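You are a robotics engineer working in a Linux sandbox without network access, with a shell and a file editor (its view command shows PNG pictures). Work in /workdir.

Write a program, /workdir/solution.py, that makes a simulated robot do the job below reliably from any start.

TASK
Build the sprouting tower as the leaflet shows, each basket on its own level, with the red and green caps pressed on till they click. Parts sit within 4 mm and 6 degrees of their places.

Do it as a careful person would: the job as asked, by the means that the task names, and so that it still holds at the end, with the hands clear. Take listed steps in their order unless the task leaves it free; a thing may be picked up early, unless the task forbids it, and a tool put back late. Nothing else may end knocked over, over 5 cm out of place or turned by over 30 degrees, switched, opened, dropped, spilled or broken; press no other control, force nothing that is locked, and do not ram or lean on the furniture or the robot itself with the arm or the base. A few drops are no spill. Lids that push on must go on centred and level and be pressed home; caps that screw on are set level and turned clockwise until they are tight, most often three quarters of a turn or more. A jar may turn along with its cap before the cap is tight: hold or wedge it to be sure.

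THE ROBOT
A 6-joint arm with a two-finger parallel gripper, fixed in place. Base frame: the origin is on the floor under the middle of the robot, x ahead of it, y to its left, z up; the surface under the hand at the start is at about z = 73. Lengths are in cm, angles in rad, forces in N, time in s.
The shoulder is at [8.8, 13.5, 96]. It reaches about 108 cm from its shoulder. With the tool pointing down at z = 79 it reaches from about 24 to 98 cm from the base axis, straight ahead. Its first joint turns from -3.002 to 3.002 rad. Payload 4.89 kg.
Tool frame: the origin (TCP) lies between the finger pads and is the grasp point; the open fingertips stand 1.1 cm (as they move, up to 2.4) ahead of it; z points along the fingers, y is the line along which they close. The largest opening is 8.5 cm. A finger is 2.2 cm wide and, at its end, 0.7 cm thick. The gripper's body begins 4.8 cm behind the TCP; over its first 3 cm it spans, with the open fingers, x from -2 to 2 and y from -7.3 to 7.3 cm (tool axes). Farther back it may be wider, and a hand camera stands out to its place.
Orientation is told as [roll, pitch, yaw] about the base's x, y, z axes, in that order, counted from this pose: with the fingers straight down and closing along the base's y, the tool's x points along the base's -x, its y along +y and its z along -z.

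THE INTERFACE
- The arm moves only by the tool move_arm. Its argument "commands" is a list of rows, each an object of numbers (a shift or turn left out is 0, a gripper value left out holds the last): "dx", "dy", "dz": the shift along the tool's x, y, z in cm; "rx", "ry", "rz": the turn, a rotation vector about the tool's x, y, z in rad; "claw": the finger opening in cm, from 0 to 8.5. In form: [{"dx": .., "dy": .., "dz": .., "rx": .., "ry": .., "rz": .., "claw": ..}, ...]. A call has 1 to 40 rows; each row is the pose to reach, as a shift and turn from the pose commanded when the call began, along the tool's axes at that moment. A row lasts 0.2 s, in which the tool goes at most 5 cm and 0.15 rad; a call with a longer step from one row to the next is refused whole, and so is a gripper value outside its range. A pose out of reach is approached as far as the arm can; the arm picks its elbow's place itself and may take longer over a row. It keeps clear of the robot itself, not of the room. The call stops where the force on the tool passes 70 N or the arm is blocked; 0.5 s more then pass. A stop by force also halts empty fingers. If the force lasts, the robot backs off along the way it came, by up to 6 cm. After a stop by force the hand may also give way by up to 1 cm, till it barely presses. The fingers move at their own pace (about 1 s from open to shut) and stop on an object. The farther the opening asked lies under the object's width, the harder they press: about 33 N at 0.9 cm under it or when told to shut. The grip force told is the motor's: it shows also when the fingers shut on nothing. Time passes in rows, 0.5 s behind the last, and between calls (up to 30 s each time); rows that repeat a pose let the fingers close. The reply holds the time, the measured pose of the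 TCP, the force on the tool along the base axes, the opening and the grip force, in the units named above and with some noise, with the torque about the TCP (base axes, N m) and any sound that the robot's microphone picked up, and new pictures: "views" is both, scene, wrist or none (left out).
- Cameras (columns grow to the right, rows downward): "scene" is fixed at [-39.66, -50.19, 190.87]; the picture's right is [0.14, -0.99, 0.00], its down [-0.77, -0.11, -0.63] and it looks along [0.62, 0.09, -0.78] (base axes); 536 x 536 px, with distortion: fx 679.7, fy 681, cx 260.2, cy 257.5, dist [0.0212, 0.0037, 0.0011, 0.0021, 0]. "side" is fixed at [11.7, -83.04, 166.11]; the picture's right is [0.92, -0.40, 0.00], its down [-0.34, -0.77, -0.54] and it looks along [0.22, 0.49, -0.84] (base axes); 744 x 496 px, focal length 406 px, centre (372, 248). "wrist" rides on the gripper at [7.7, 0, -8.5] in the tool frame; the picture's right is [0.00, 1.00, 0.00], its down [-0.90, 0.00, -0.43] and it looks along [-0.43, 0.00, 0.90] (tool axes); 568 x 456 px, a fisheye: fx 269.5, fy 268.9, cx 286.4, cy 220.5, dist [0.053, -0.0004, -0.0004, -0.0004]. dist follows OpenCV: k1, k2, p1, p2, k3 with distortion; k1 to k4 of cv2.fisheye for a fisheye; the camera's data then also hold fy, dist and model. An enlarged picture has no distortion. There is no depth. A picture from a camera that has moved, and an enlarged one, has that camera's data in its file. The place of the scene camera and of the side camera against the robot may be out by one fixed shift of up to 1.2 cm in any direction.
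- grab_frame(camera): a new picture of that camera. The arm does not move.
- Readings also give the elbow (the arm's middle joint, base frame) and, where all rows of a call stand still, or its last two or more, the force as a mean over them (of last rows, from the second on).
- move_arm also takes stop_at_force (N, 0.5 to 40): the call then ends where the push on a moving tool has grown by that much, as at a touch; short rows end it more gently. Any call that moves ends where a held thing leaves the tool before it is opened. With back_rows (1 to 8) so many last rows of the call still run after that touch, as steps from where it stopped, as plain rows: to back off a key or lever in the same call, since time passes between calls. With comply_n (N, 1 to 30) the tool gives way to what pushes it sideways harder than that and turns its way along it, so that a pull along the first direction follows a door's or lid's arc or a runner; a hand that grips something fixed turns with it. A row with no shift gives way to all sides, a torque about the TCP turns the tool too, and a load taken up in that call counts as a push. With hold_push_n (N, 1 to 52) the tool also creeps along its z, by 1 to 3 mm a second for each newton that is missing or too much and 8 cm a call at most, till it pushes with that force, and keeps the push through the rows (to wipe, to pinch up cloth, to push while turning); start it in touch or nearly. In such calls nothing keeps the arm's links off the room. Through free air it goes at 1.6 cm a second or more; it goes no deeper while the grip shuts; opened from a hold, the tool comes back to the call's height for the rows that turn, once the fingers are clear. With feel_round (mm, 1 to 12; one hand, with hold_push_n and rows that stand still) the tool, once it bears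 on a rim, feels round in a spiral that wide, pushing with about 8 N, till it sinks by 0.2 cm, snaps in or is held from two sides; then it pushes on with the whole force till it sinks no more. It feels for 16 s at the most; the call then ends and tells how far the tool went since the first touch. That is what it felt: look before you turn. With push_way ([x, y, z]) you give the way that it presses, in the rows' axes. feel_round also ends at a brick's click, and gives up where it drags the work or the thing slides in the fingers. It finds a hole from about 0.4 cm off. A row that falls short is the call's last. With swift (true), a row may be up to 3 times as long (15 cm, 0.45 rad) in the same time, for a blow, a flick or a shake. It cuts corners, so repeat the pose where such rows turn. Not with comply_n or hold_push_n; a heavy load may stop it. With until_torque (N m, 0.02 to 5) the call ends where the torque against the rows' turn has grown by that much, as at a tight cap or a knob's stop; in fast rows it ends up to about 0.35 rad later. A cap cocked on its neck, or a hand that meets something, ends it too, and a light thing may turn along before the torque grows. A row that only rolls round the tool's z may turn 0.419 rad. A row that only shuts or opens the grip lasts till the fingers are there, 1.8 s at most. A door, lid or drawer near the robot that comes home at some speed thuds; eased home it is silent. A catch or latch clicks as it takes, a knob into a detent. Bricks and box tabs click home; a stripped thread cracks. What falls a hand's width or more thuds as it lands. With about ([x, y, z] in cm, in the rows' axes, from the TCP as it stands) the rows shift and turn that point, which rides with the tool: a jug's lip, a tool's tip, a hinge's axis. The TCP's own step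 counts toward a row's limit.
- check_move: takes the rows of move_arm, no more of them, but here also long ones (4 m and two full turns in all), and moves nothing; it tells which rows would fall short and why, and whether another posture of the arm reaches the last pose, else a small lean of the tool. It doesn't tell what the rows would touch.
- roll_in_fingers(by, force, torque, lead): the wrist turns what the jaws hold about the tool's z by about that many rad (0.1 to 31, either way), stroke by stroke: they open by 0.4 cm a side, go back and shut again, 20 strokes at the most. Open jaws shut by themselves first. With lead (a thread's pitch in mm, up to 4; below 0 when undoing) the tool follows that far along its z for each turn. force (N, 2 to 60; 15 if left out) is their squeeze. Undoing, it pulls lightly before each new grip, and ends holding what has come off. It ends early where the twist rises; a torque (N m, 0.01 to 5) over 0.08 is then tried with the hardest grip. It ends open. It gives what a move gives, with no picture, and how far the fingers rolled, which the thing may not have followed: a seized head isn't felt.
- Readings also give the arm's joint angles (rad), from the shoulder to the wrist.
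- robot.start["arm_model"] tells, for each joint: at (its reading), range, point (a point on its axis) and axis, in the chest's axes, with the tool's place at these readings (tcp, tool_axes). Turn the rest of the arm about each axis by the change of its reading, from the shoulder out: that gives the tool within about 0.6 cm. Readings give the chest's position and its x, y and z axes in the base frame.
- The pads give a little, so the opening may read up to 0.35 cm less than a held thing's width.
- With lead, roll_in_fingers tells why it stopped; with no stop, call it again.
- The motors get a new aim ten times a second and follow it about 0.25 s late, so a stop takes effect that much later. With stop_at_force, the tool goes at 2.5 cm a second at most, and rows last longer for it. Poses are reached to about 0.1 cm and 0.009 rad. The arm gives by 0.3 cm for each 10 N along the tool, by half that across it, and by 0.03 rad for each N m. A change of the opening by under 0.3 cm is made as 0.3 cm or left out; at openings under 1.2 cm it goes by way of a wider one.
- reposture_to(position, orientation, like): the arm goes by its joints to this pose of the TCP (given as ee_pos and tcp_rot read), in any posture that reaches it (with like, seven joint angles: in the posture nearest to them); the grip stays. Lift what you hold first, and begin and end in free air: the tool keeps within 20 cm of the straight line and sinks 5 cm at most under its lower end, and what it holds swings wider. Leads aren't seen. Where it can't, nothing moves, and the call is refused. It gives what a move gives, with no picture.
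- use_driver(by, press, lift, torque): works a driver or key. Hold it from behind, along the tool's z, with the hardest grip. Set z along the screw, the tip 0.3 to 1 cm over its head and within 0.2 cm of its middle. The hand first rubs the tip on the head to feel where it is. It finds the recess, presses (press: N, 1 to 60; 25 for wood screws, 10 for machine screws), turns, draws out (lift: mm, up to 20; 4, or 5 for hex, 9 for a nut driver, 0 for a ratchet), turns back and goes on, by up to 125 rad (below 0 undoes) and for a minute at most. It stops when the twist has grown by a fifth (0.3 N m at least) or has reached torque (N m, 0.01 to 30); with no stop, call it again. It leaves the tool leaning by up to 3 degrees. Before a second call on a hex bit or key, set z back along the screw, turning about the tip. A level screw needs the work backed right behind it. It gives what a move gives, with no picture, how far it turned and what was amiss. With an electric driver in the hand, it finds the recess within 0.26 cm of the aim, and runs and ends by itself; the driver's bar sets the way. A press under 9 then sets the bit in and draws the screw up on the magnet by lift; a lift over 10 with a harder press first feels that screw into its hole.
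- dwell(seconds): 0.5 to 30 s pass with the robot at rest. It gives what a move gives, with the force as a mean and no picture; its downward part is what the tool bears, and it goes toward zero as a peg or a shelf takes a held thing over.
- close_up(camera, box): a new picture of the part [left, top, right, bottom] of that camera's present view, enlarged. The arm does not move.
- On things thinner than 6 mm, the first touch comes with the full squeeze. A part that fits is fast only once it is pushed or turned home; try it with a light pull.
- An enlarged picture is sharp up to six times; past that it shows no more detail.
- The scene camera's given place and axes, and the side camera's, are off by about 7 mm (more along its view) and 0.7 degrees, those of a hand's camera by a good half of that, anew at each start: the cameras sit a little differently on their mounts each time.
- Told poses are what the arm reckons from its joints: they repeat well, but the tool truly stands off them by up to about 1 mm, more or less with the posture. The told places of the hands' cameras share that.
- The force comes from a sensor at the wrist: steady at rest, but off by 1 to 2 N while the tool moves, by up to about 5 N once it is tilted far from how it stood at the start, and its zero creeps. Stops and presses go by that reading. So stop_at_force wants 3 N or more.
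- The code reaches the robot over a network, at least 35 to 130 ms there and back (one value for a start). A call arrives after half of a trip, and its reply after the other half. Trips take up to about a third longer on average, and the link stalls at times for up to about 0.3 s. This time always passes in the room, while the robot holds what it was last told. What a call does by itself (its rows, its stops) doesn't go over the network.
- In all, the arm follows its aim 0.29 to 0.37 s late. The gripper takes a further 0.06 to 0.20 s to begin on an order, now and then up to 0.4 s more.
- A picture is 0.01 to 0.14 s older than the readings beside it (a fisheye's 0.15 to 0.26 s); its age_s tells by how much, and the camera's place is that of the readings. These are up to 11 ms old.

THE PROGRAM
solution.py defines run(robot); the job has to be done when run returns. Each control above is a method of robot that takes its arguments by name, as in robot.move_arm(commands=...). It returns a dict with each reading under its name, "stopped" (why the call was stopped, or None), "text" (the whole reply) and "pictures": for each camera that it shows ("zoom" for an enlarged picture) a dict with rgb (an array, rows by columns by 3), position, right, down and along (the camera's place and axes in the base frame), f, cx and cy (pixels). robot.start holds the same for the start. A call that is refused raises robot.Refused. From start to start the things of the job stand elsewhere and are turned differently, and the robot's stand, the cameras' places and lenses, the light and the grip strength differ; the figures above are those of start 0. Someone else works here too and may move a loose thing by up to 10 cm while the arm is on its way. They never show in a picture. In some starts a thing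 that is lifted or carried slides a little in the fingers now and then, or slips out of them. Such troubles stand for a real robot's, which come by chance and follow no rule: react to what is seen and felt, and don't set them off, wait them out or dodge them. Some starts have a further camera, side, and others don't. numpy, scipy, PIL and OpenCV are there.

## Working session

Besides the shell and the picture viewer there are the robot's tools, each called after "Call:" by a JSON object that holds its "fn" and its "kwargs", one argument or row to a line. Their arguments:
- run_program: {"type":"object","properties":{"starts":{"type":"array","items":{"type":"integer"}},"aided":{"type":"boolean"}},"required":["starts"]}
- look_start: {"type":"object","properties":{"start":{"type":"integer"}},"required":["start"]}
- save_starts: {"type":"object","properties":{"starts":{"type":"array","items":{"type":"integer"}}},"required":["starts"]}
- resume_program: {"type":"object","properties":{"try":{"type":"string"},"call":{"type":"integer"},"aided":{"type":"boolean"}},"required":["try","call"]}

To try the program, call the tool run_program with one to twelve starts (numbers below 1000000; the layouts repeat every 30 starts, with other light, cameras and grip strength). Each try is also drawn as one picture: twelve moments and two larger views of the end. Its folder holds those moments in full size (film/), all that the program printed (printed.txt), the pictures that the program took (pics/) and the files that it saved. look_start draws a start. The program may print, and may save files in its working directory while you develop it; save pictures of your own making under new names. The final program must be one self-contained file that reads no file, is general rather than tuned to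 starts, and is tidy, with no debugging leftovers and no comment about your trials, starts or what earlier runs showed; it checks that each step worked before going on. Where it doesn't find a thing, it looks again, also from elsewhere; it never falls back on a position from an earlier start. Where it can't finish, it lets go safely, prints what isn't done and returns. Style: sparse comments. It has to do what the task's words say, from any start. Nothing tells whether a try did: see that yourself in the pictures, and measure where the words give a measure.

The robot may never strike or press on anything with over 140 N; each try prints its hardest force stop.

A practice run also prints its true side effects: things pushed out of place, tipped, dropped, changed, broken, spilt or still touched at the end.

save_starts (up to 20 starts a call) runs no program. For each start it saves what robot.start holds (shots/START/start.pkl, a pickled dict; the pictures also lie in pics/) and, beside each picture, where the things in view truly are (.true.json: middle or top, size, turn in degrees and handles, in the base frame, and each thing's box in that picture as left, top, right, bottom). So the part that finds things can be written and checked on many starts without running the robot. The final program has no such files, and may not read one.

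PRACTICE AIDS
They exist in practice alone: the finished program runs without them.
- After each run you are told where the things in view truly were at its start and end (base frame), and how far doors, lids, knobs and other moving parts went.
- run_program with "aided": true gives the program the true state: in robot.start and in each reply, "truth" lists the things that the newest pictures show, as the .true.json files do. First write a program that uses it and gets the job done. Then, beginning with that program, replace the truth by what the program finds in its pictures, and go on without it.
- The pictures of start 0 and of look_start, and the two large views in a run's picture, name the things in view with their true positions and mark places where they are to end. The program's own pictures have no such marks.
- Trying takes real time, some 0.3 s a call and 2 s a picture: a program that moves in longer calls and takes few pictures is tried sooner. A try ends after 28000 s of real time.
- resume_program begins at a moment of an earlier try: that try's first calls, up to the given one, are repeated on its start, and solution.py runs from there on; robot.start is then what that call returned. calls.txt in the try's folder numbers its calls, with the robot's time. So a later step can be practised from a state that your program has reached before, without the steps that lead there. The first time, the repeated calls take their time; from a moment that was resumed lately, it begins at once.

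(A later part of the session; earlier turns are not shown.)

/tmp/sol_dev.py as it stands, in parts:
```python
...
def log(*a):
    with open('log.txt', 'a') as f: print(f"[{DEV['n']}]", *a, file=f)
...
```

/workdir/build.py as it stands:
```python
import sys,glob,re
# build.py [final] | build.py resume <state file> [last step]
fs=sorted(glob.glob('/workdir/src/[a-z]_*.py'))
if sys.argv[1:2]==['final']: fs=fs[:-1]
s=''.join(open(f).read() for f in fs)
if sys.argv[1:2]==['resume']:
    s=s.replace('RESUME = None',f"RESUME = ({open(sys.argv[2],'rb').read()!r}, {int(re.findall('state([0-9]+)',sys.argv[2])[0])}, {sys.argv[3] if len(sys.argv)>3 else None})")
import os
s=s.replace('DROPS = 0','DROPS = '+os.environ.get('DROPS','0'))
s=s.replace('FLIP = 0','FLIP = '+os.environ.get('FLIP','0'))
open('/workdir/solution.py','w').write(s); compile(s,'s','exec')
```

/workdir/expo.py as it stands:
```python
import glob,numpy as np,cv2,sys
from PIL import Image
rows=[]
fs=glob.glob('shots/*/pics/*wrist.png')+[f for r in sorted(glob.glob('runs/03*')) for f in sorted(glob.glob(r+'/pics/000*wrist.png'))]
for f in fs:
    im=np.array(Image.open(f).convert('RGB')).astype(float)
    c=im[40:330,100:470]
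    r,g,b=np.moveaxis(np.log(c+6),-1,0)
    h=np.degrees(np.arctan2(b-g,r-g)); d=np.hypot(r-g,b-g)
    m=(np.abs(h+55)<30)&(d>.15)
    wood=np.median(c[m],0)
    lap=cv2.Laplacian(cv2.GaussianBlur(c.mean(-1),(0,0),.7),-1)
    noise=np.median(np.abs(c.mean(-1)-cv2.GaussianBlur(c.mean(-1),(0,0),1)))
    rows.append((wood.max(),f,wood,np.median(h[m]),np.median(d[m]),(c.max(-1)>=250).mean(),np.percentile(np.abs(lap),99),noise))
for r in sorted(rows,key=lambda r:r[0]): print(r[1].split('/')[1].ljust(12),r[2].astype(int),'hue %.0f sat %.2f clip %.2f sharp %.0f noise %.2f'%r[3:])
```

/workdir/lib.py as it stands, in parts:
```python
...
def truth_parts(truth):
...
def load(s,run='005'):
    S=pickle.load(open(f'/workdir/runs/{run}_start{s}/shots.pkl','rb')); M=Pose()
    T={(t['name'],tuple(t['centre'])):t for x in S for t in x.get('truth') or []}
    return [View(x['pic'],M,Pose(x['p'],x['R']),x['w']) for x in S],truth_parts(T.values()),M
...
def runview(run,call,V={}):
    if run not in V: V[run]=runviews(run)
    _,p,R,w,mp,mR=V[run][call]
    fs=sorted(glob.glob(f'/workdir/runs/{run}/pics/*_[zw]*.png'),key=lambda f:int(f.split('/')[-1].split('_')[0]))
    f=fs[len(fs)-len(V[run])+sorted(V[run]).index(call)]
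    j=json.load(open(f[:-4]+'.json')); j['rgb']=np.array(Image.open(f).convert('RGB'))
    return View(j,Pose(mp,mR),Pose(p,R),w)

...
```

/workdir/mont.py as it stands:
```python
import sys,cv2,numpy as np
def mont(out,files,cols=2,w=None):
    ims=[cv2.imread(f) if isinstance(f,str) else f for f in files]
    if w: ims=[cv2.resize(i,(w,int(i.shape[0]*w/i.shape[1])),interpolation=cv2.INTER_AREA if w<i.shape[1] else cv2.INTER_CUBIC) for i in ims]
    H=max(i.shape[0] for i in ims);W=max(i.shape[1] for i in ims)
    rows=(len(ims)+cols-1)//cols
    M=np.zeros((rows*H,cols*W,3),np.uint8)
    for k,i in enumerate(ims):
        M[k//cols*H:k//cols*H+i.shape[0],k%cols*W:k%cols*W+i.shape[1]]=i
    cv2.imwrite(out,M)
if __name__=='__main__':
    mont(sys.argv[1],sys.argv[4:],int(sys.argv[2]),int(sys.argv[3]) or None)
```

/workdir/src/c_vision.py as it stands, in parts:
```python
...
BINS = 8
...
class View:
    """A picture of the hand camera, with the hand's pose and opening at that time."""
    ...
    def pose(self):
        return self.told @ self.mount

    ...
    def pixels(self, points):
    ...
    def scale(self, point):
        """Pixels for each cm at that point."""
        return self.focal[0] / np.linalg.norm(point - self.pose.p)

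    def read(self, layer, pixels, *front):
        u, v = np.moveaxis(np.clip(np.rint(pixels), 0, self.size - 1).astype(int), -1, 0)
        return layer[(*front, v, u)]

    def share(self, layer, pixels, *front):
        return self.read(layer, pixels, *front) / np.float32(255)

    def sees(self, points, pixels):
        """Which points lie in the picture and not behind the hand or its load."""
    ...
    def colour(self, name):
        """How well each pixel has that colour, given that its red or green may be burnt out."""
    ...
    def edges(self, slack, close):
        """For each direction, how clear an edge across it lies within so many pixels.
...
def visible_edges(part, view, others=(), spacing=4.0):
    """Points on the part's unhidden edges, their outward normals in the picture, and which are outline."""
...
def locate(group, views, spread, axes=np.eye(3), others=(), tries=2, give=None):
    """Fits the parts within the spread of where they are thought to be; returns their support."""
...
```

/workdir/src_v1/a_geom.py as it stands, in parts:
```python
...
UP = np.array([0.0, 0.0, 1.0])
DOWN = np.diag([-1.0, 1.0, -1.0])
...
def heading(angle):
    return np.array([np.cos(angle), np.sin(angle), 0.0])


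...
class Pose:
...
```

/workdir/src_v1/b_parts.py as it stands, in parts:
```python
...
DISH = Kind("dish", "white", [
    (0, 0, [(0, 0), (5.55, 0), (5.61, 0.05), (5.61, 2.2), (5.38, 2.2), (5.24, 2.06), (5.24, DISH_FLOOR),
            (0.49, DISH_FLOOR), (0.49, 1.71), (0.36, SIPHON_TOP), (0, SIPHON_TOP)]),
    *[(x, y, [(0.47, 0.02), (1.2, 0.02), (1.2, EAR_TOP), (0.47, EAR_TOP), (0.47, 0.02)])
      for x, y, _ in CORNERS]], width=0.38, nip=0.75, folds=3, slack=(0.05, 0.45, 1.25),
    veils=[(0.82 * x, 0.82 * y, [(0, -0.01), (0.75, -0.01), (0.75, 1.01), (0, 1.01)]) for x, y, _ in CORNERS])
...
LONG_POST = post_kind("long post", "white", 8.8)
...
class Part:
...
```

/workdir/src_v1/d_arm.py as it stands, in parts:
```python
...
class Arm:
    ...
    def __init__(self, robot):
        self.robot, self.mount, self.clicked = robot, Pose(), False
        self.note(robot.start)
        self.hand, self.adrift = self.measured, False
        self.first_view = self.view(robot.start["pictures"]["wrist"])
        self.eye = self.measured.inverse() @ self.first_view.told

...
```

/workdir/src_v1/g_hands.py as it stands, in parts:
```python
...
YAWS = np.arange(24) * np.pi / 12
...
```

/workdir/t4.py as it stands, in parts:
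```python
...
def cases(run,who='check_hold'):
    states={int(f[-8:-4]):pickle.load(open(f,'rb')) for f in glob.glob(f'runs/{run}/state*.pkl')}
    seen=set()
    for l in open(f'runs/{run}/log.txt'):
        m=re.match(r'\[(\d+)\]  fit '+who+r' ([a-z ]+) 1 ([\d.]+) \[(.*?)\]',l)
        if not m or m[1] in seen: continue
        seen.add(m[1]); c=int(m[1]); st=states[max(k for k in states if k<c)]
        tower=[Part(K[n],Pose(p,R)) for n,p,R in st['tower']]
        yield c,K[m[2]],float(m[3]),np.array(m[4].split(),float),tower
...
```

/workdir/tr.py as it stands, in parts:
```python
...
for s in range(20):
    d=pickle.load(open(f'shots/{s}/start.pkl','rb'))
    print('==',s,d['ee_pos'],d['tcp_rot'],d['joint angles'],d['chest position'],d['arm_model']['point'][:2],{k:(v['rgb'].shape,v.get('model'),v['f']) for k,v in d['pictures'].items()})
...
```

Call:
{"fn": "save_starts", "kwargs": {
  "starts": [160,161,162,163,164,165,166,167,168,169,170,171,172,173,174,175,176,177,178,179]
}}

```text
shots/160: start.pkl, pics/000_scene.true.json, pics/000_wrist.true.json, pics/000_side.true.json
shots/161: start.pkl, pics/000_scene.true.json, pics/000_wrist.true.json, pics/000_side.true.json
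shots/162: start.pkl, pics/000_scene.true.json, pics/000_wrist.true.json, pics/000_side.true.json
shots/163: start.pkl, pics/000_scene.true.json, pics/000_wrist.true.json, pics/000_side.true.json
shots/164: start.pkl, pics/000_scene.true.json, pics/000_wrist.true.json, pics/000_side.true.json
shots/165: start.pkl, pics/000_scene.true.json, pics/000_wrist.true.json, pics/000_side.true.json
shots/166: start.pkl, pics/000_scene.true.json, pics/000_wrist.true.json, pics/000_side.true.json
shots/167: start.pkl, pics/000_scene.true.json, pics/000_wrist.true.json, pics/000_side.true.json
shots/168: start.pkl, pics/000_scene.true.json, pics/000_wrist.true.json, pics/000_side.true.json
shots/169: start.pkl, pics/000_scene.true.json, pics/000_wrist.true.json, pics/000_side.true.json
shots/170: start.pkl, pics/000_scene.true.json, pics/000_wrist.true.json, pics/000_side.true.json
shots/171: start.pkl, pics/000_scene.true.json, pics/000_wrist.true.json, pics/000_side.true.json
shots/172: start.pkl, pics/000_scene.true.json, pics/000_wrist.true.json, pics/000_side.true.json
shots/173: start.pkl, pics/000_scene.true.json, pics/000_wrist.true.json, pics/000_side.true.json
shots/174: start.pkl, pics/000_scene.true.json, pics/000_wrist.true.json, pics/000_side.true.json
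shots/175: start.pkl, pics/000_scene.true.json, pics/000_wrist.true.json, pics/000_side.true.json
shots/176: start.pkl, pics/000_scene.true.json, pics/000_wrist.true.json, pics/000_side.true.json
shots/177: start.pkl, pics/000_scene.true.json, pics/000_wrist.true.json, pics/000_side.true.json
shots/178: start.pkl, pics/000_scene.true.json, pics/000_wrist.true.json, pics/000_side.true.json
shots/179: start.pkl, pics/000_scene.true.json, pics/000_wrist.true.json, pics/000_side.true.json
```

Call:
{"fn": "save_starts", "kwargs": {
  "starts": [180,181,182,183,184,185,186,187,188,189,190,191,192,193,194,195,196,197,198,199]
}}

```text
shots/180: start.pkl, pics/000_scene.true.json, pics/000_wrist.true.json, pics/000_side.true.json
shots/181: start.pkl, pics/000_scene.true.json, pics/000_wrist.true.json, pics/000_side.true.json
shots/182: start.pkl, pics/000_scene.true.json, pics/000_wrist.true.json, pics/000_side.true.json
shots/183: start.pkl, pics/000_scene.true.json, pics/000_wrist.true.json, pics/000_side.true.json
shots/184: start.pkl, pics/000_scene.true.json, pics/000_wrist.true.json, pics/000_side.true.json
shots/185: start.pkl, pics/000_scene.true.json, pics/000_wrist.true.json, pics/000_side.true.json
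shots/186: start.pkl, pics/000_scene.true.json, pics/000_wrist.true.json, pics/000_side.true.json
shots/187: start.pkl, pics/000_scene.true.json, pics/000_wrist.true.json, pics/000_side.true.json
shots/188: start.pkl, pics/000_scene.true.json, pics/000_wrist.true.json, pics/000_side.true.json
shots/189: start.pkl, pics/000_scene.true.json, pics/000_wrist.true.json, pics/000_side.true.json
shots/190: start.pkl, pics/000_scene.true.json, pics/000_wrist.true.json, pics/000_side.true.json
shots/191: start.pkl, pics/000_scene.true.json, pics/000_wrist.true.json, pics/000_side.true.json
shots/192: start.pkl, pics/000_scene.true.json, pics/000_wrist.true.json, pics/000_side.true.json
shots/193: start.pkl, pics/000_scene.true.json, pics/000_wrist.true.json, pics/000_side.true.json
shots/194: start.pkl, pics/000_scene.true.json, pics/000_wrist.true.json, pics/000_side.true.json
shots/195: start.pkl, pics/000_scene.true.json, pics/000_wrist.true.json, pics/000_side.true.json
shots/196: start.pkl, pics/000_scene.true.json, pics/000_wrist.true.json, pics/000_side.true.json
shots/197: start.pkl, pics/000_scene.true.json, pics/000_wrist.true.json, pics/000_side.true.json
shots/198: start.pkl, pics/000_scene.true.json, pics/000_wrist.true.json, pics/000_side.true.json
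shots/199: start.pkl, pics/000_scene.true.json, pics/000_wrist.true.json, pics/000_side.true.json
```

```bash
cd /workdir; python expo.py > tmp/expo.txt; head -6 tmp/expo.txt; tail -9 tmp/expo.txt; echo blur; sed 's/.*sharp \([0-9]*\).*/\1 &/' tmp/expo.txt | sort -n | head -4
```

```text
162          [111  83  54] hue -55 sat 0.49 clip 0.00 sharp 28 noise 1.60
030_start39  [113  83  53] hue -58 sat 0.52 clip 0.00 sharp 28 noise 0.88
031_start39  [113  83  53] hue -58 sat 0.52 clip 0.00 sharp 28 noise 0.88
189          [115  86  56] hue -56 sat 0.47 clip 0.00 sharp 28 noise 1.44
4            [116  91  65] hue -53 sat 0.45 clip 0.00 sharp 22 noise 1.11
177          [118  88  58] hue -56 sat 0.51 clip 0.00 sharp 22 noise 1.30
129          [192 135  78] hue -57 sat 0.61 clip 0.04 sharp 41 noise 1.78
032_start32  [192 148  97] hue -56 sat 0.48 clip 0.11 sharp 33 noise 1.12
5            [198 149  92] hue -64 sat 0.52 clip 0.00 sharp 22 noise 1.26
033_start23  [206 153 104] hue -54 sat 0.48 clip 0.08 sharp 45 noise 1.48
034_start26  [208 156 106] hue -46 sat 0.26 clip 0.23 sharp 21 noise 1.07
186          [210 161  99] hue -57 sat 0.53 clip 0.05 sharp 18 noise 0.92
15           [230 163 106] hue -56 sat 0.52 clip 0.16 sharp 32 noise 1.41
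151          [235 179 119] hue -58 sat 0.47 clip 0.32 sharp 43 noise 1.14
034_start28  [245 178 120] hue -58 sat 0.48 clip 0.53 sharp 33 noise 1.09
blur
13 125          [143 103  69] hue -55 sat 0.49 clip 0.00 sharp 13 noise 0.63
13 148          [126  93  58] hue -56 sat 0.51 clip 0.00 sharp 13 noise 0.54
14 033_start24  [149 113  74] hue -58 sat 0.48 clip 0.00 sharp 14 noise 0.66
15 103          [125  95  62] hue -58 sat 0.47 clip 0.00 sharp 15 noise 0.66
```

```bash
cd /workdir; python build.py; wc -l solution.py
```

```text
1836 solution.py
```

Call:
{"fn": "run_program", "kwargs": {
  "starts": [28,151,186,148,162,129]
}}

```text
start 28: the program ran to its end; ended at 991 s after 517 calls; force stops 0; side effects: none; picture: runs/040_start28/film.png
truly, at the start (base frame, cm): sprouting tower base middle [62.8, -26.6, 75.3], turned -108.0 degrees; wheatgrass basket middle [45.0, -58.7, 76.3], turned -111.0 degrees; long post middle [68.6, -3.2, 79.1], turned -137.0 degrees; long post middle [72.3, -7.2, 79.1], turned -137.0 degrees; long post middle [72.6, 0.6, 79.1], turned -137.0 degrees; sprouting dish middle [85.7, 4.8, 74.6], turned -137.0 degrees; red cabbage basket middle [42.7, -34.0, 76.3], turned -149.0 degrees; short post middle [103.1, -6.5, 78.0], turned -137.0 degrees; short post middle [99.4, -2.5, 78.0], turned -137.0 degrees; short post middle [99.1, -10.3, 78.0], turned -137.0 degrees; sprouting dish middle [86.4, -15.0, 74.6], turned -137.0 degrees; wheat grain basket middle [56.8, -51.6, 76.3], turned 125.0 degrees; clear dome middle [27.5, -50.0, 77.7], turned -153.0 degrees; siphon cap middle [46.8, -47.1, 74.4], turned 10.0 degrees; siphon cap middle [43.2, -44.0, 74.4], turned 143.0 degrees; post cap middle [39.2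, -42.2, 74.5], turned 100.0 degrees
truly, at the end (base frame, cm): sprouting tower base middle [62.8, -26.6, 75.3], turned -108.0 degrees; wheatgrass basket middle [62.7, -26.6, 77.2], turned -114.0 degrees; long post middle [61.3, -19.7, 81.8], turned -140.0 degrees; long post middle [69.5, -28.8, 81.8], turned 130.0 degrees; long post middle [57.5, -31.4, 81.8], turned -140.0 degrees; sprouting dish middle [64.0, -27.1, 86.1], turned -108.0 degrees; red cabbage basket middle [62.8, -26.6, 88.2], turned -152.0 degrees; short post middle [57.5, -31.4, 90.5], turned -140.0 degrees; short post middle [69.5, -28.9, 90.5], turned 113.0 degrees; short post middle [61.4, -19.7, 90.5], turned 174.0 degrees; sprouting dish middle [64.0, -27.0, 93.7], turned -108.0 degrees; wheat grain basket middle [62.8, -26.5, 95.8], turned 122.0 degrees; clear dome middle [62.8, -26.6, 97.2], turned -159.0 degrees; siphon cap middle [62.8, -26.6, 94.2], turned 117.0 degrees; siphon cap middle [62.8, -26.6, 86.6], turned -169.0 degrees; post cap middle [57.5, -31.4, 94.8], turned 116.0 degrees
[190] TROUBLE in travel the arm stopped on its way: stopped in row 7: the held thing left the tool; the commanded 
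[191] lost short post [ 88.44 -10.41  89.27]
[199] took in [('short post', [90.2, -0.2, 74.4], 1.6)]
real 1076 steps done 17

start 151: the program ran to its end; ended at 918 s after 473 calls; force stops 0; side effects: none; picture: runs/040_start151/film.png
truly, at the start (base frame, cm): sprouting tower base middle [44.3, -20.9, 75.3], turned 164.0 degrees; wheatgrass basket middle [25.1, -58.6, 76.3], turned -138.0 degrees; long post middle [52.0, 0.3, 79.1], turned -133.0 degrees; long post middle [56.1, -3.5, 79.1], turned -133.0 degrees; long post middle [55.8, 4.3, 79.1], turned -133.0 degrees; sprouting dish middle [68.5, 9.5, 74.6], turned -133.0 degrees; red cabbage basket middle [21.2, -31.8, 76.3], turned -102.0 degrees; short post middle [86.7, -0.6, 78.0], turned -133.0 degrees; short post middle [82.7, 3.2, 78.0], turned -133.0 degrees; short post middle [83.0, -4.6, 78.0], turned -133.0 degrees; sprouting dish middle [74.1, -11.3, 74.6], turned 150.0 degrees; wheat grain basket middle [35.2, -49.7, 76.3], turned -90.0 degrees; clear dome middle [11.6, -43.1, 77.7], turned -138.0 degrees; siphon cap middle [40.5, -41.9, 74.4], turned 58.0 degrees; siphon cap middle [18.9, -54.7, 74.4], turned 81.0 degrees; post cap middle [28.8, -42.2, 74.5], turned -20.0 degrees
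truly, at the end (base frame, cm): sprouting tower base middle [44.3, -20.9, 75.3], turned 164.0 degrees; wheatgrass basket middle [44.3, -20.8, 77.2], turned -139.0 degrees; long post middle [51.3, -19.2, 81.8], turned 166.0 degrees; long post middle [42.4, -27.7, 81.8], turned -119.0 degrees; long post middle [39.4, -15.8, 81.8], turned -134.0 degrees; sprouting dish middle [44.0, -22.2, 86.1], turned 164.0 degrees; red cabbage basket middle [44.3, -20.8, 88.2], turned -103.0 degrees; short post middle [42.4, -27.7, 90.5], turned -120.0 degrees; short post middle [51.3, -19.3, 90.5], turned -164.0 degrees; short post middle [39.4, -15.8, 90.5], turned -179.0 degrees; sprouting dish middle [44.1, -22.2, 93.7], turned 164.0 degrees; wheat grain basket middle [44.4, -20.9, 95.8], turned -91.0 degrees; clear dome middle [44.4, -20.9, 97.2], turned -139.0 degrees; siphon cap middle [44.4, -20.9, 86.6], turned 121.0 degrees; siphon cap middle [44.4, -20.9, 94.2], turned 15.0 degrees; post cap middle [39.4, -15.8, 94.8], turned -52.0 degrees
real 1002 steps done 17

start 186: the program ran to its end; ended at 1034 s after 570 calls; force stops 0; side effects: none; picture: runs/040_start186/film.png
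truly, at the start (base frame, cm): sprouting tower base middle [54.8, -33.5, 75.3], turned -167.0 degrees; wheatgrass basket middle [38.5, -74.0, 76.3], turned -135.0 degrees; long post middle [64.0, -14.4, 79.1], turned -135.0 degrees; long post middle [67.9, -18.3, 79.1], turned -135.0 degrees; long post middle [67.9, -10.5, 79.1], turned -135.0 degrees; sprouting dish middle [80.8, -5.7, 74.6], turned -135.0 degrees; red cabbage basket middle [36.5, -46.1, 76.3], turned -135.0 degrees; short post middle [98.7, -16.4, 78.0], turned -135.0 degrees; short post middle [94.8, -12.5, 78.0], turned -135.0 degrees; short post middle [94.8, -20.3, 78.0], turned -135.0 degrees; sprouting dish middle [82.3, -25.5, 74.6], turned -135.0 degrees; wheat grain basket middle [50.0, -60.2, 76.3], turned 142.0 degrees; clear dome middle [29.3, -56.8, 77.7], turned -43.0 degrees; siphon cap middle [42.6, -63.5, 74.4], turned -45.0 degrees; siphon cap middle [34.8, -64.0, 74.4], turned -22.0 degrees; post cap middle [45.2, -67.4, 74.5], turned -110.0 degrees
truly, at the end (base frame, cm): sprouting tower base middle [54.8, -33.5, 75.3], turned -167.0 degrees; wheatgrass basket middle [54.7, -33.4, 77.2], turned -136.0 degrees; long post middle [59.9, -28.6, 81.8], turned -167.0 degrees; long post middle [56.4, -40.3, 81.8], turned -107.0 degrees; long post middle [47.9, -31.5, 81.8], turned -136.0 degrees; sprouting dish middle [55.0, -34.8, 86.1], turned -166.0 degrees; red cabbage basket middle [54.7, -33.5, 88.2], turned -131.0 degrees; short post middle [56.4, -40.3, 90.5], turned -125.0 degrees; short post middle [59.9, -28.5, 90.5], turned -167.0 degrees; short post middle [47.9, -31.5, 90.5], turned -151.0 degrees; sprouting dish middle [55.0, -34.7, 93.7], turned -166.0 degrees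; wheat grain basket middle [54.7, -33.4, 95.8], turned 140.0 degrees; clear dome middle [54.7, -33.4, 97.2], turned -44.0 degrees; siphon cap middle [54.7, -33.4, 94.2], turned -4.0 degrees; siphon cap middle [54.7, -33.5, 86.6], turned 27.0 degrees; post cap middle [56.4, -40.3, 94.8], turned -120.0 degrees
[101] found tower [ 54.74 -33.38  73.  ] 0.76
[141] TROUBLE in travel the arm stopped on its way: stopped in row 13: the held thing left the tool; the commanded
[142] lost red cap [ 34.78 -66.83  81.89]
[150] took in [('red cap', [37.0, -68.5, 74.7], 0.0)]
[185] TROUBLE in travel the arm stopped on its way: stopped in row 6: the held thing left the tool; the commanded 
[186] lost purple basket [ 43.44 -43.65  90.1 ]
[196] took in [('purple basket', [39.8, -45.0, 76.5], 0.1)]
[200] moved green cap [ 43.84 -48.7   74.5 ] [ 44.61 -50.54  74.5 ]
[273] lost dish [ 81.51 -24.38  74.6 ]
[273] TROUBLE in inspect the dish is not where it was
[282] took in [('dish', [74.7, -20.2, 74.6], 0.0)]
[333] TROUBLE in pick the arm stopped on its way: stopped in row 3: the held thing left the tool; the commanded 
[334] lost red cap [ 35.8  -44.41  79.7 ]
[342] took in [('red cap', [36.0, -44.4, 74.7], 0.0)]
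[536] TROUBLE in travel the arm stopped on its way: stopped in row 10: the held thing left the tool; the commanded
[537] lost green cap [ 43.14 -49.4   89.17]
[545] took in [('green cap', [41.6, -50.2, 74.7], 0.0)]
real 1115 steps done 17

start 148: the program ran to its end; ended at 958 s after 505 calls; force stops 0; side effects: none; picture: runs/040_start148/film.png
truly, at the start (base frame, cm): sprouting tower base middle [62.8, -26.6, 75.3], turned -108.0 degrees; wheatgrass basket middle [45.0, -58.7, 76.3], turned -111.0 degrees; long post middle [68.6, -3.2, 79.1], turned -137.0 degrees; long post middle [72.3, -7.2, 79.1], turned -137.0 degrees; long post middle [72.6, 0.6, 79.1], turned -137.0 degrees; sprouting dish middle [85.7, 4.9, 74.6], turned -137.0 degrees; red cabbage basket middle [42.7, -34.0, 76.3], turned -149.0 degrees; short post middle [103.1, -6.5, 78.0], turned -137.0 degrees; short post middle [99.4, -2.5, 78.0], turned -137.0 degrees; short post middle [99.1, -10.3, 78.0], turned -137.0 degrees; sprouting dish middle [86.4, -15.0, 74.6], turned -137.0 degrees; wheat grain basket middle [56.9, -51.6, 76.3], turned 125.0 degrees; clear dome middle [27.5, -50.0, 77.7], turned -153.0 degrees; siphon cap middle [46.8, -47.1, 74.4], turned 10.0 degrees; siphon cap middle [43.2, -43.9, 74.4], turned 143.0 degrees; post cap middle [39.2, -42.2, 74.5], turned 100.0 degrees
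truly, at the end (base frame, cm): sprouting tower base middle [62.8, -26.6, 75.3], turned -108.0 degrees; wheatgrass basket middle [62.8, -26.5, 77.2], turned -114.0 degrees; long post middle [61.3, -19.6, 81.8], turned -140.0 degrees; long post middle [69.5, -28.8, 81.8], turned 126.0 degrees; long post middle [57.5, -31.3, 81.8], turned -141.0 degrees; sprouting dish middle [64.1, -27.0, 86.1], turned -108.0 degrees; red cabbage basket middle [62.9, -26.5, 88.2], turned -152.0 degrees; short post middle [69.5, -28.8, 90.5], turned 159.0 degrees; short post middle [61.3, -19.7, 90.5], turned -170.0 degrees; short post middle [57.5, -31.3, 90.5], turned -126.0 degrees; sprouting dish middle [64.1, -27.0, 93.7], turned -108.0 degrees; wheat grain basket middle [62.8, -26.5, 95.8], turned 122.0 degrees; clear dome middle [62.8, -26.6, 97.2], turned -157.0 degrees; siphon cap middle [62.8, -26.6, 94.2], turned 124.0 degrees; siphon cap middle [62.8, -26.6, 86.6], turned -151.0 degrees; post cap middle [57.5, -31.3, 94.8], turned 116.0 degrees
real 1035 steps done 17

start 162: the program ran to its end; ended at 965 s after 500 calls; force stops 0; side effects: none; picture: runs/040_start162/film.png
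truly, at the start (base frame, cm): sprouting tower base middle [46.7, -26.1, 75.3], turned 73.0 degrees; wheatgrass basket middle [26.2, -63.9, 76.3], turned -107.0 degrees; long post middle [51.9, -4.5, 79.1], turned -133.0 degrees; long post middle [55.9, -8.3, 79.1], turned -133.0 degrees; long post middle [55.7, -0.5, 79.1], turned -133.0 degrees; sprouting dish middle [68.6, 6.8, 74.6], turned -131.0 degrees; red cabbage basket middle [23.9, -35.1, 76.3], turned 40.0 degrees; short post middle [86.6, -5.7, 78.0], turned -133.0 degrees; short post middle [82.6, -1.9, 78.0], turned -133.0 degrees; short post middle [82.8, -9.7, 78.0], turned -133.0 degrees; sprouting dish middle [70.5, -15.2, 74.6], turned -133.0 degrees; wheat grain basket middle [40.2, -47.3, 76.3], turned -172.0 degrees; clear dome middle [16.0, -48.5, 77.7], turned -138.0 degrees; siphon cap middle [28.1, -47.7, 74.4], turned 46.0 degrees; siphon cap middle [7.5, -50.5, 74.4], turned 27.0 degrees; post cap middle [30.5, -52.3, 74.5], turned -40.0 degrees
truly, at the end (base frame, cm): sprouting tower base middle [46.7, -26.1, 75.3], turned 73.0 degrees; wheatgrass basket middle [46.7, -26.0, 77.2], turned -109.0 degrees; long post middle [51.9, -21.3, 81.8], turned -166.0 degrees; long post middle [48.3, -33.1, 81.8], turned -106.0 degrees; long post middle [39.9, -24.0, 81.8], turned -135.0 degrees; sprouting dish middle [47.0, -27.5, 86.1], turned -167.0 degrees; red cabbage basket middle [46.7, -26.2, 88.2], turned 38.0 degrees; short post middle [48.3, -33.1, 90.5], turned -105.0 degrees; short post middle [51.9, -21.3, 90.5], turned -135.0 degrees; short post middle [39.9, -24.1, 90.5], turned -166.0 degrees; sprouting dish middle [47.0, -27.4, 93.7], turned -167.0 degrees; wheat grain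 basket middle [46.7, -26.1, 95.8], turned -174.0 degrees; clear dome middle [46.7, -26.1, 97.2], turned -140.0 degrees; siphon cap middle [46.7, -26.2, 94.2], turned 118.0 degrees; siphon cap middle [46.7, -26.2, 86.6], turned 45.0 degrees; post cap middle [39.9, -24.1, 94.8], turned 63.0 degrees
[109] lost dish [67.34  8.37 74.6 ]
[109] TROUBLE in inspect the dish is not where it was
[118] took in [('dish', [64.2, 3.8, 74.6], 0.0)]
real 1030 steps done 17

start 129: the program ran to its end; ended at 913 s after 504 calls; force stops 0; side effects: none; picture: runs/040_start129/film.png
truly, at the start (base frame, cm): sprouting tower base middle [42.8, -34.7, 75.3], turned -17.0 degrees; wheatgrass basket middle [22.1, -74.8, 76.3], turned 95.0 degrees; long post middle [50.6, -13.3, 79.1], turned -136.0 degrees; long post middle [54.5, -17.3, 79.1], turned -136.0 degrees; long post middle [54.5, -9.5, 79.1], turned -136.0 degrees; sprouting dish middle [67.6, -4.9, 74.6], turned -136.0 degrees; red cabbage basket middle [22.6, -46.7, 76.3], turned -135.0 degrees; short post middle [85.2, -15.8, 78.0], turned -136.0 degrees; short post middle [81.4, -11.9, 78.0], turned -136.0 degrees; short post middle [81.3, -19.7, 78.0], turned -136.0 degrees; sprouting dish middle [68.7, -24.7, 74.6], turned -136.0 degrees; wheat grain basket middle [36.6, -65.3, 76.3], turned -20.0 degrees; clear dome middle [12.2, -56.0, 77.7], turned -99.0 degrees; siphon cap middle [31.7, -58.8, 74.4], turned 123.0 degrees; siphon cap middle [40.1, -57.1, 74.4], turned -157.0 degrees; post cap middle [18.0, -64.2, 74.5], turned 33.0 degrees
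truly, at the end (base frame, cm): sprouting tower base middle [42.8, -34.7, 75.3], turned -17.0 degrees; wheatgrass basket middle [42.8, -34.7, 77.2], turned 93.0 degrees; long post middle [44.9, -27.9, 81.8], turned -153.0 degrees; long post middle [47.6, -39.9, 81.8], turned 133.0 degrees; long post middle [35.9, -36.3, 81.8], turned -153.0 degrees; sprouting dish middle [43.7, -35.7, 86.1], turned -137.0 degrees; red cabbage basket middle [42.9, -34.7, 88.2], turned -122.0 degrees; short post middle [47.7, -40.0, 90.5], turned -108.0 degrees; short post middle [44.9, -27.9, 90.5], turned -153.0 degrees; short post middle [35.9, -36.3, 90.5], turned -153.0 degrees; sprouting dish middle [43.7, -35.7, 93.7], turned -137.0 degrees; wheat grain basket middle [42.8, -34.8, 95.8], turned -22.0 degrees; clear dome middle [42.8, -34.7, 97.2], turned -101.0 degrees; siphon cap middle [42.8, -34.8, 86.6], turned 133.0 degrees; siphon cap middle [42.8, -34.7, 94.2], turned -122.0 degrees; post cap middle [47.7, -40.0, 94.8], turned 39.0 degrees
real 1036 steps done 17
```

```bash
cd /workdir; cat > margins.py <<'EOF'
import glob,re,sys,collections
D=collections.defaultdict(list)
for pat in sys.argv[1:]:
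  for f in sorted(glob.glob(f'runs/{pat}*/log.txt')):
    for l in open(f):
        m=re.match(r'\[(\d+)\]  fit (\w+) ([a-z ]+) (\d+) ([\d.]+)',l)
        if m and m[2]!='study': D[m[2],m[3]].append((float(m[5]),f.split('/')[1].split('start')[1],m[1]))
for k,v in sorted(D.items()):
    v.sort(); print(k,len(v),'med',v[len(v)//2][0],' '.join(f'{a}@{b}:{c}' for a,b,c in v[:4]))
EOF
python margins.py 040; python - <<'EOF'
import cv2,numpy as np,glob
fs=sorted(glob.glob('/workdir/runs/040*/film.png'))+sorted(glob.glob('/workdir/runs/03[34]*/film.png'))
print(cv2.imread(fs[0]).shape, glob.glob('/workdir/runs/040_start28/film/*'))
EOF
```

```text
('check_hold', 'dish') 12 med 0.82 0.74@162:287 0.74@28:114 0.76@151:114 0.77@186:121
('check_hold', 'dome') 6 med 0.81 0.65@148:323 0.78@186:395 0.8@129:347 0.81@151:337
('check_hold', 'green basket') 6 med 0.93 0.9@162:47 0.91@148:47 0.92@151:45 0.93@129:47
('check_hold', 'green cap') 42 med 0.89 0.54@162:386 0.55@162:386 0.6@148:476 0.6@186:522
('check_hold', 'long post') 20 med 0.76 0.51@148:65 0.52@148:65 0.61@129:65 0.65@129:99
('check_hold', 'purple basket') 6 med 0.9 0.78@148:176 0.88@151:190 0.88@28:173 0.9@162:218
('check_hold', 'red cap') 26 med 0.82 0.62@162:308 0.65@148:267 0.66@148:137 0.69@28:135
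('check_hold', 'short post') 21 med 0.81 0.45@186:260 0.73@148:194 0.73@162:253 0.76@186:243
('check_hold', 'yellow basket') 6 med 0.91 0.83@148:305 0.87@129:329 0.89@186:377 0.91@28:340
('find_tower', 'base') 1 med 0.87 0.87@186:101
('line_up', 'base') 43 med 0.78 0.62@148:82 0.62@148:99 0.64@129:82 0.66@162:99
('line_up', 'long post') 42 med 0.79 0.64@151:459 0.66@186:557 0.66@28:503 0.7@151:374
('line_up', 'pin') 18 med 0.79 0.69@129:228 0.73@151:208 0.75@129:194 0.75@186:263
('sits', 'dish') 24 med 0.84 0.7@28:117 0.77@186:124 0.77@28:286 0.8@129:119
('sits', 'dome') 12 med 0.84 0.69@148:327 0.8@148:330 0.8@151:344 0.8@186:402
('sits', 'green basket') 12 med 0.87 0.75@148:50 0.8@129:50 0.8@162:50 0.81@148:53
('sits', 'green cap') 18 med 0.88 0.68@148:433 0.81@148:389 0.81@148:497 0.81@162:491
('sits', 'long post') 21 med 0.74 0.68@129:104 0.69@129:70 0.69@151:102 0.71@28:68
('sits', 'purple basket') 12 med 0.91 0.85@148:179 0.86@162:221 0.89@186:211 0.9@148:182
('sits', 'red cap') 12 med 0.81 0.69@162:199 0.7@162:328 0.72@148:287 0.76@148:157
('sits', 'short post') 21 med 0.84 0.73@151:230 0.76@148:233 0.77@186:288 0.78@186:284
('sits', 'yellow basket') 12 med 0.93 0.91@148:308 0.91@148:311 0.91@162:349 0.91@162:352
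(1000, 1280, 3) ['/workdir/runs/040_start28/film/08_536s.png', '/workdir/runs/040_start28/film/05_252s.png', '/workdir/runs/040_start28/film/03_139s.png', '/workdir/runs/040_start28/film/11_991s.png', '/workdir/runs/040_start28/film/10_919s.png', '/workdir/runs/040_start28/film/00_0s.png', '/workdir/runs/040_start28/film/01_37s.png', '/workdir/runs/040_start28/film/04_177s.png', '/workdir/runs/040_start28/film/06_315s.png', '/workdir/runs/040_start28/film/09_665s.png', '/workdir/runs/040_start28/film/02_108s.png', '/workdir/runs/040_start28/film/07_431s.png']
```

```bash
cd /workdir; grep -E "^\[(65|386|260|99|98|97|101)\]" runs/040_start148/log.txt runs/040_start162/log.txt runs/040_start186/log.txt | grep -E "fit|tower" | cut -c1-190 | head -20; python mont.py tmp/a.png 4 450 runs/040_start148/o0065.jpg runs/040_start162/o0386.jpg runs/040_start186/o0260.jpg $(ls runs/040_start186/o009[5-9].jpg | tail -1); python - <<'EOF'
import cv2,numpy as np,glob
fs=sorted(glob.glob('/workdir/runs/040*/film.png'))+sorted(glob.glob('/workdir/runs/03[34]*/film.png'))
ims=[]
for f in fs:
    im=cv2.imread(f)[520:,640:]; im=cv2.resize(im,(480,360),interpolation=cv2.INTER_AREA); cv2.putText(im,f.split('/')[-2],(5,350),0,.7,(0,0,255),2); ims.append(im)
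cv2.imwrite('/workdir/tmp/b.png',np.vstack([np.hstack(ims[i:i+4]) for i in range(0,16,4)]))
EOF
```

```text
runs/040_start148/log.txt:[65]  fit check_hold long post 1 0.51 [ 61.2  -19.61  80.27] d [-0.03 -0.02 -0.01] [-0.1 -0.1 -0. ] view 65
runs/040_start148/log.txt:[65]  fit check_hold long post 1 0.52 [ 61.22 -19.62  80.22] d [-0.05 -0.02  0.04] [-0.1  0.1 -0. ] view 65
runs/040_start148/log.txt:[65]  fit line_up base 4 0.74 [ 62.71 -26.52  73.  ] d [ 0.01 -0.03  0.  ] [-0.  -0.  -0.1] view 65
runs/040_start148/log.txt:[99]  fit check_hold long post 1 0.74 [ 69.45 -28.77  80.3 ] d [-0.01 -0.03 -0.  ] [ 0.4 -0.   0. ] view 99
runs/040_start148/log.txt:[99]  fit line_up base 6 0.62 [ 62.73 -26.53  73.  ] d [-0.02 -0.01  0.  ] [-0.   0.  -0.3] view 99
runs/040_start162/log.txt:[65]  fit check_hold long post 1 0.79 [ 51.81 -21.09  80.31] d [ 0.01 -0.02 -0.04] [-0.1  0.1 -0. ] view 65
runs/040_start162/log.txt:[65]  fit line_up base 4 0.72 [ 46.73 -26.06  73.  ] d [ 0.03 -0.06  0.  ] [-0. -0.  0.] view 65
runs/040_start162/log.txt:[99]  fit check_hold long post 1 0.84 [ 48.35 -32.97  80.31] d [ 0.01  0.02 -0.02] [ 0.2  0.1 -0. ] view 99
runs/040_start162/log.txt:[99]  fit line_up base 6 0.66 [ 46.74 -26.01  73.  ] d [0.02 0.04 0.  ] [0.  0.  0.1] view 99
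runs/040_start162/log.txt:[386]  fit check_hold green cap 1 0.54 [ 41.91 -49.21  76.67] d [-0.01  0.04 -0.03] [ 0.  -1.1  0. ] view 386
runs/040_start162/log.txt:[386]  fit check_hold green cap 1 0.55 [ 42.03 -49.22  76.66] d [ 0.07  0.05 -0.11] [0.3 0.9 0. ] view 386
runs/040_start186/log.txt:[97]  fit check_hold long post 1 0.79 [ 56.41 -40.33  80.32] d [-0.02  0.04 -0.01] [-0.2 -0.1  0. ] view 97
runs/040_start186/log.txt:[97]  fit line_up base 6 0.66 [ 54.78 -33.43  73.  ] d [-0.03  0.01  0.  ] [ 0.  -0.   0.2] view 97
runs/040_start186/log.txt:[101]  fit find_tower base 7 0.87 [ 54.74 -33.38  73.  ] d [-0.07  0.07  0.  ] [-0.  -0.   0.1] view 101
runs/040_start186/log.txt:[101] found tower [ 54.74 -33.38  73.  ] 0.76
runs/040_start186/log.txt:[260]  fit check_hold short post 1 0.45 [ 56.38 -40.23  90.41] d [ 0.03  0.05 -0.05] [0.1 0.4 0. ] view 260
runs/040_start186/log.txt:[260]  fit check_hold short post 1 0.81 [ 56.91 -40.42  87.18] d [0.64 0.15 3.18] [-1.9 -0.4  0.1] view 260
```

View /workdir/tmp/a.png

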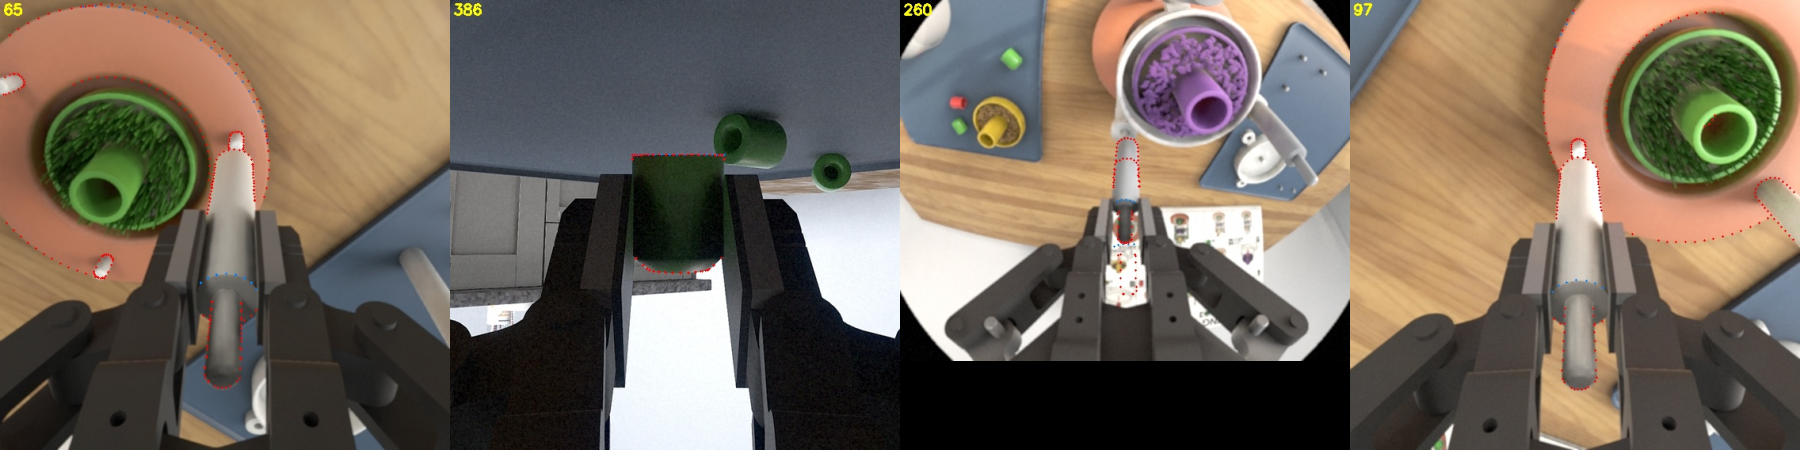

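View /workdir/tmp/b.png

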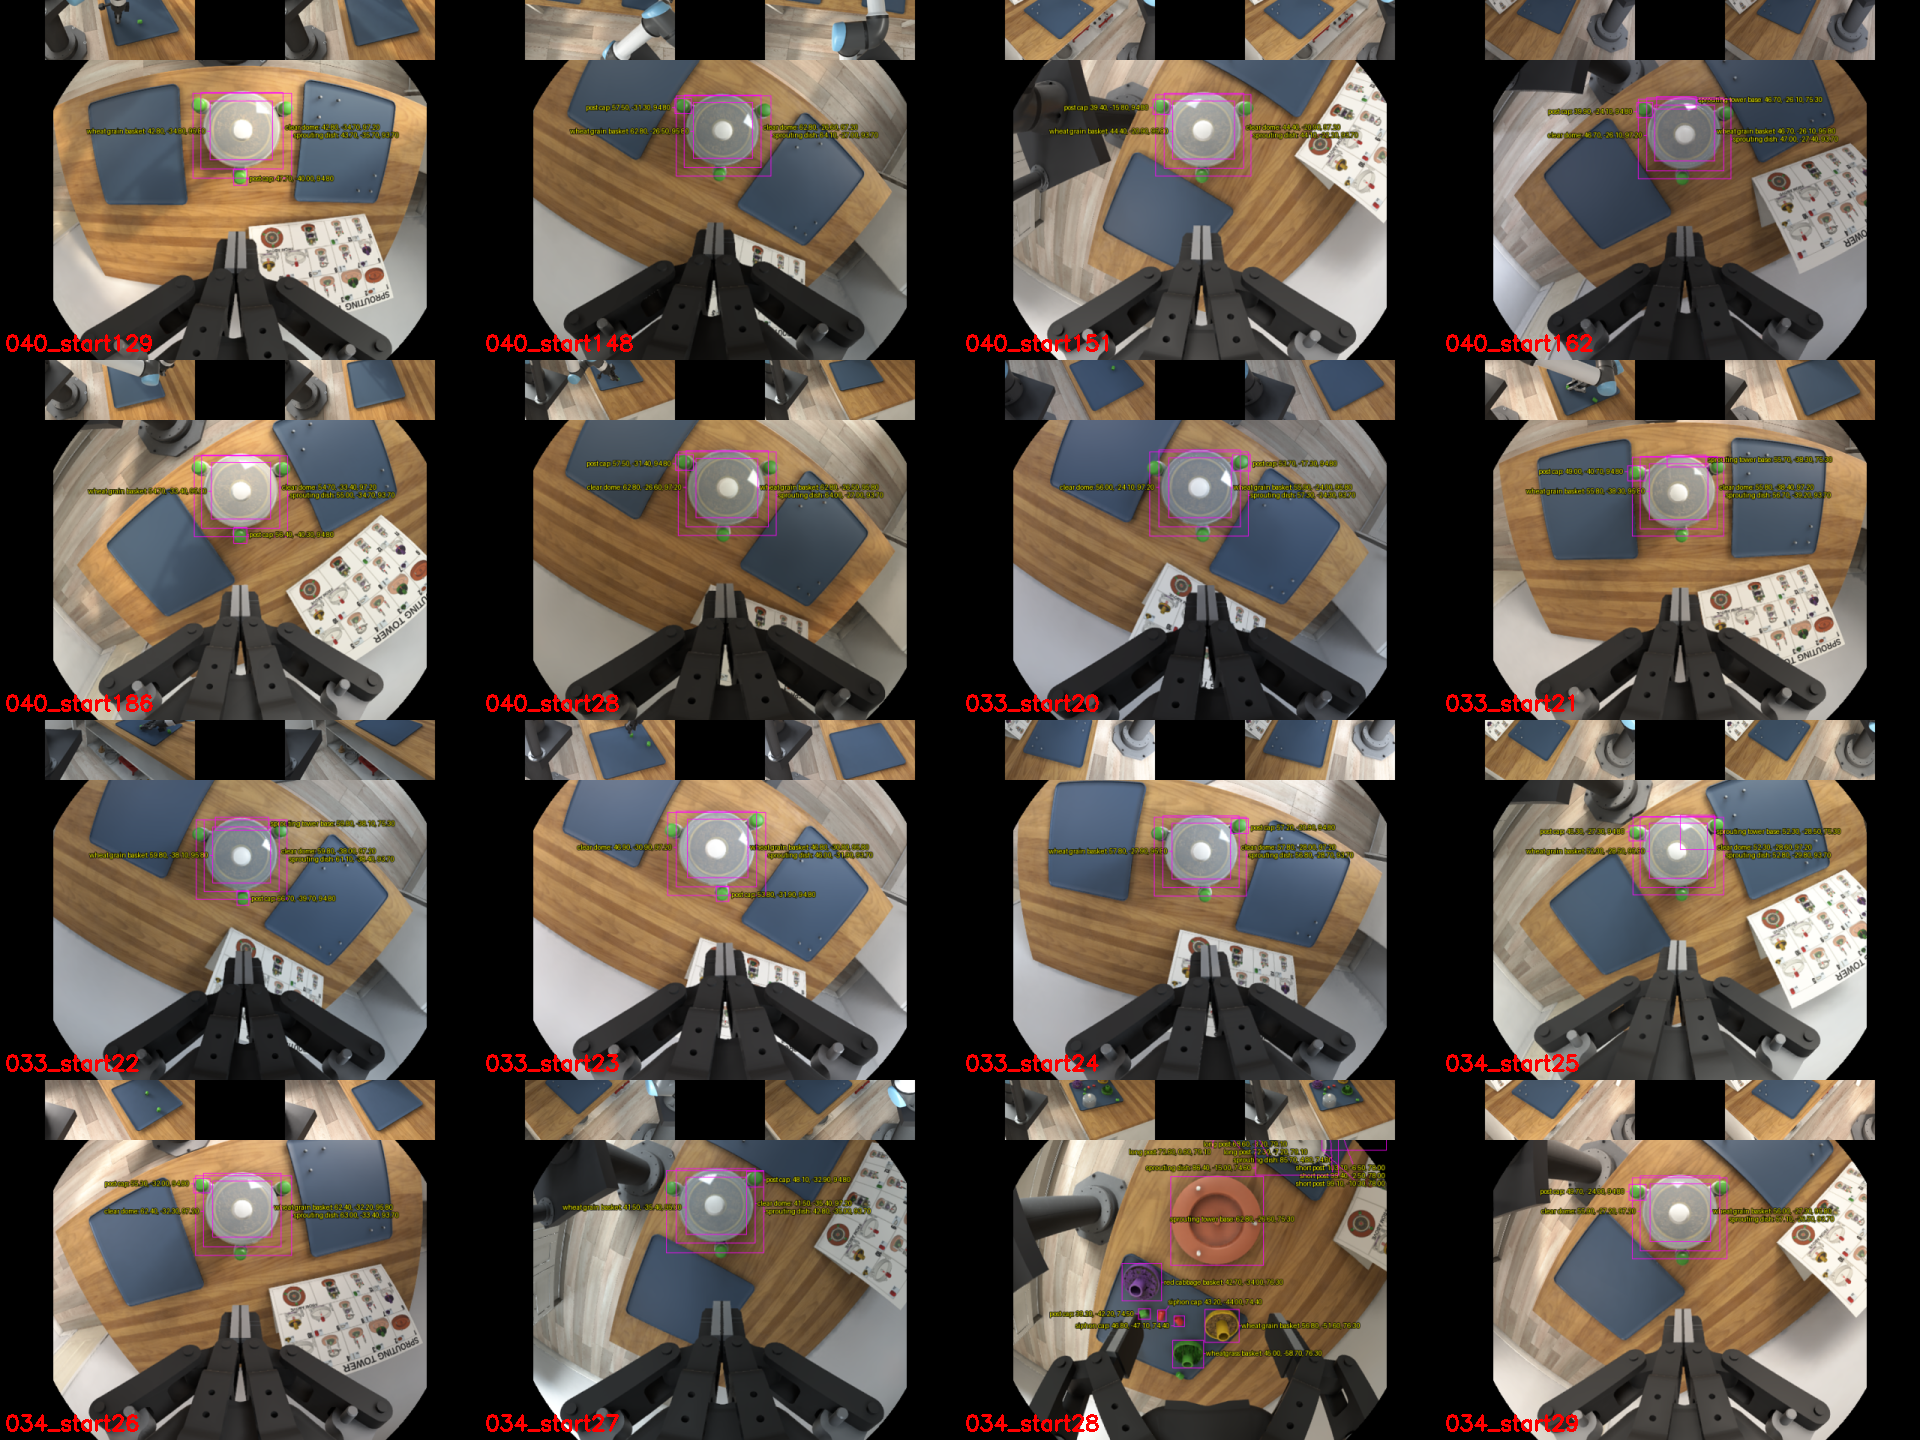

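```bash
cd /workdir; cat > o2.py <<'EOF'
from lib import *
rows=[]
for d in sorted(glob.glob('shots/*')):
    st=pickle.load(open(d+'/start.pkl','rb')); pic=st['pictures']['wrist']; v=View(pic,Pose(),Pose(st['ee_pos'],DOWN),8.5)
    T=json.load(open(d+'/pics/000_wrist.true.json')); T=T if isinstance(T,list) else T.get('things',T)
    L=np.log(v.image+6); c=np.dstack([L[...,0]-L[...,1],L[...,2]-L[...,1]])
    out=[]
    for p in truth_parts(T):
        if p.kind is DISH:
            pts=p.pose(np.array([r*heading(a)+UP*.4 for a in YAWS for r in (1.5,2.5,3.5)])); px=v.pixels(pts); s=v.sees(pts,px)
            if s.mean()>.6: out.append(np.median(v.read(c,px[s]),0))
    pad=np.median(c[395:440,240:330].reshape(-1,2),0)
    if out: rows.append((int(d[6:]),*np.mean(out,0),*pad))
R=np.array(rows); print(len(R),R.mean(0),R.std(0)); print(np.corrcoef(R[:,1:].T)); print(R[np.argsort(-np.hypot(R[:,1],R[:,2]))[:6]]); print(R[np.isin(R[:,0],(148,129,186,162))])
for run,call,k,p in (('040_start148',65,LONG_POST,(61.2,-19.61,80.27)),('040_start129',65,LONG_POST,None)):
    if p is None:
        l=[l for l in open(f'runs/{run}/log.txt') if l.startswith(f'[{call}]  fit check_hold')][0]; p=np.array(l.split('[')[2].split(']')[0].split(),float)
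    v=runview(run,call); t=Part(k,Pose(p)); print(locate([t],[v],[.1,.1,.1,.02,.02,0]))
    pts,n,o=visible_edges(t,v,[],4.); px=v.pixels(pts); s=v.sees(pts,px); sca=v.scale(t.middle); bins=np.rint(np.arctan2(n[:,1],n[:,0])*BINS/np.pi).astype(int)%BINS
    e=v.share(v.edges(1+int(sca/50),True),px,bins); col=np.maximum(v.share(v.colour(k.colour),px-2.4*n),v.share(v.colour(k.colour),px-.2*sca*n))
    print('edge',e[s].mean(),'col',col[s].mean(),round(sca))
EOF
python o2.py
```

```text
87 [127.61  -0.01  -0.02   0.04  -0.04] [61.2   0.04  0.03  0.05  0.04]
[[ 1.   -0.74  0.92 -0.63]
 [-0.74  1.   -0.75  0.91]
 [ 0.92 -0.75  1.   -0.76]
 [-0.63  0.91 -0.76  1.  ]]
[[165.     0.2   -0.15   0.29  -0.17]
 [129.     0.04  -0.09   0.1   -0.14]
 [105.    -0.09   0.02  -0.07   0.02]
 [ 14.     0.    -0.09   0.06  -0.11]
 [149.     0.01  -0.08   0.06  -0.1 ]
 [145.     0.    -0.08   0.06  -0.11]]
[[129.     0.04  -0.09   0.1   -0.14]
 [162.    -0.    -0.01   0.     0.03]]
0.5288879696586676
edge 0.7556447 col 0.6904634 36
0.609276517177618
edge 0.87672436 col 0.61093426 21
```

```bash
cd /workdir; grep -E "^165 " tmp/expo.txt; python - <<'EOF'
import cv2,numpy as np,glob
fs=sorted(glob.glob('/workdir/shots/*/pics/000_wrist.png'),key=lambda f:int(f.split('/')[3]))
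ims=[]
for f in fs:
    im=cv2.resize(cv2.imread(f),(160,128),interpolation=cv2.INTER_AREA); cv2.putText(im,f.split('/')[3],(60,122),0,.5,(0,255,255),1); ims.append(im)
cv2.imwrite('/workdir/tmp/b.png',np.vstack([np.hstack(ims[i:i+12]) for i in range(0,120,12)]))
EOF
python mont.py tmp/a.png 3 500 shots/165/pics/000_wrist.png shots/165/pics/000_scene.png shots/135/pics/000_wrist.png
```

```text
165          [179 127  97] hue -36 sat 0.37 clip 0.14 sharp 40 noise 1.17
```

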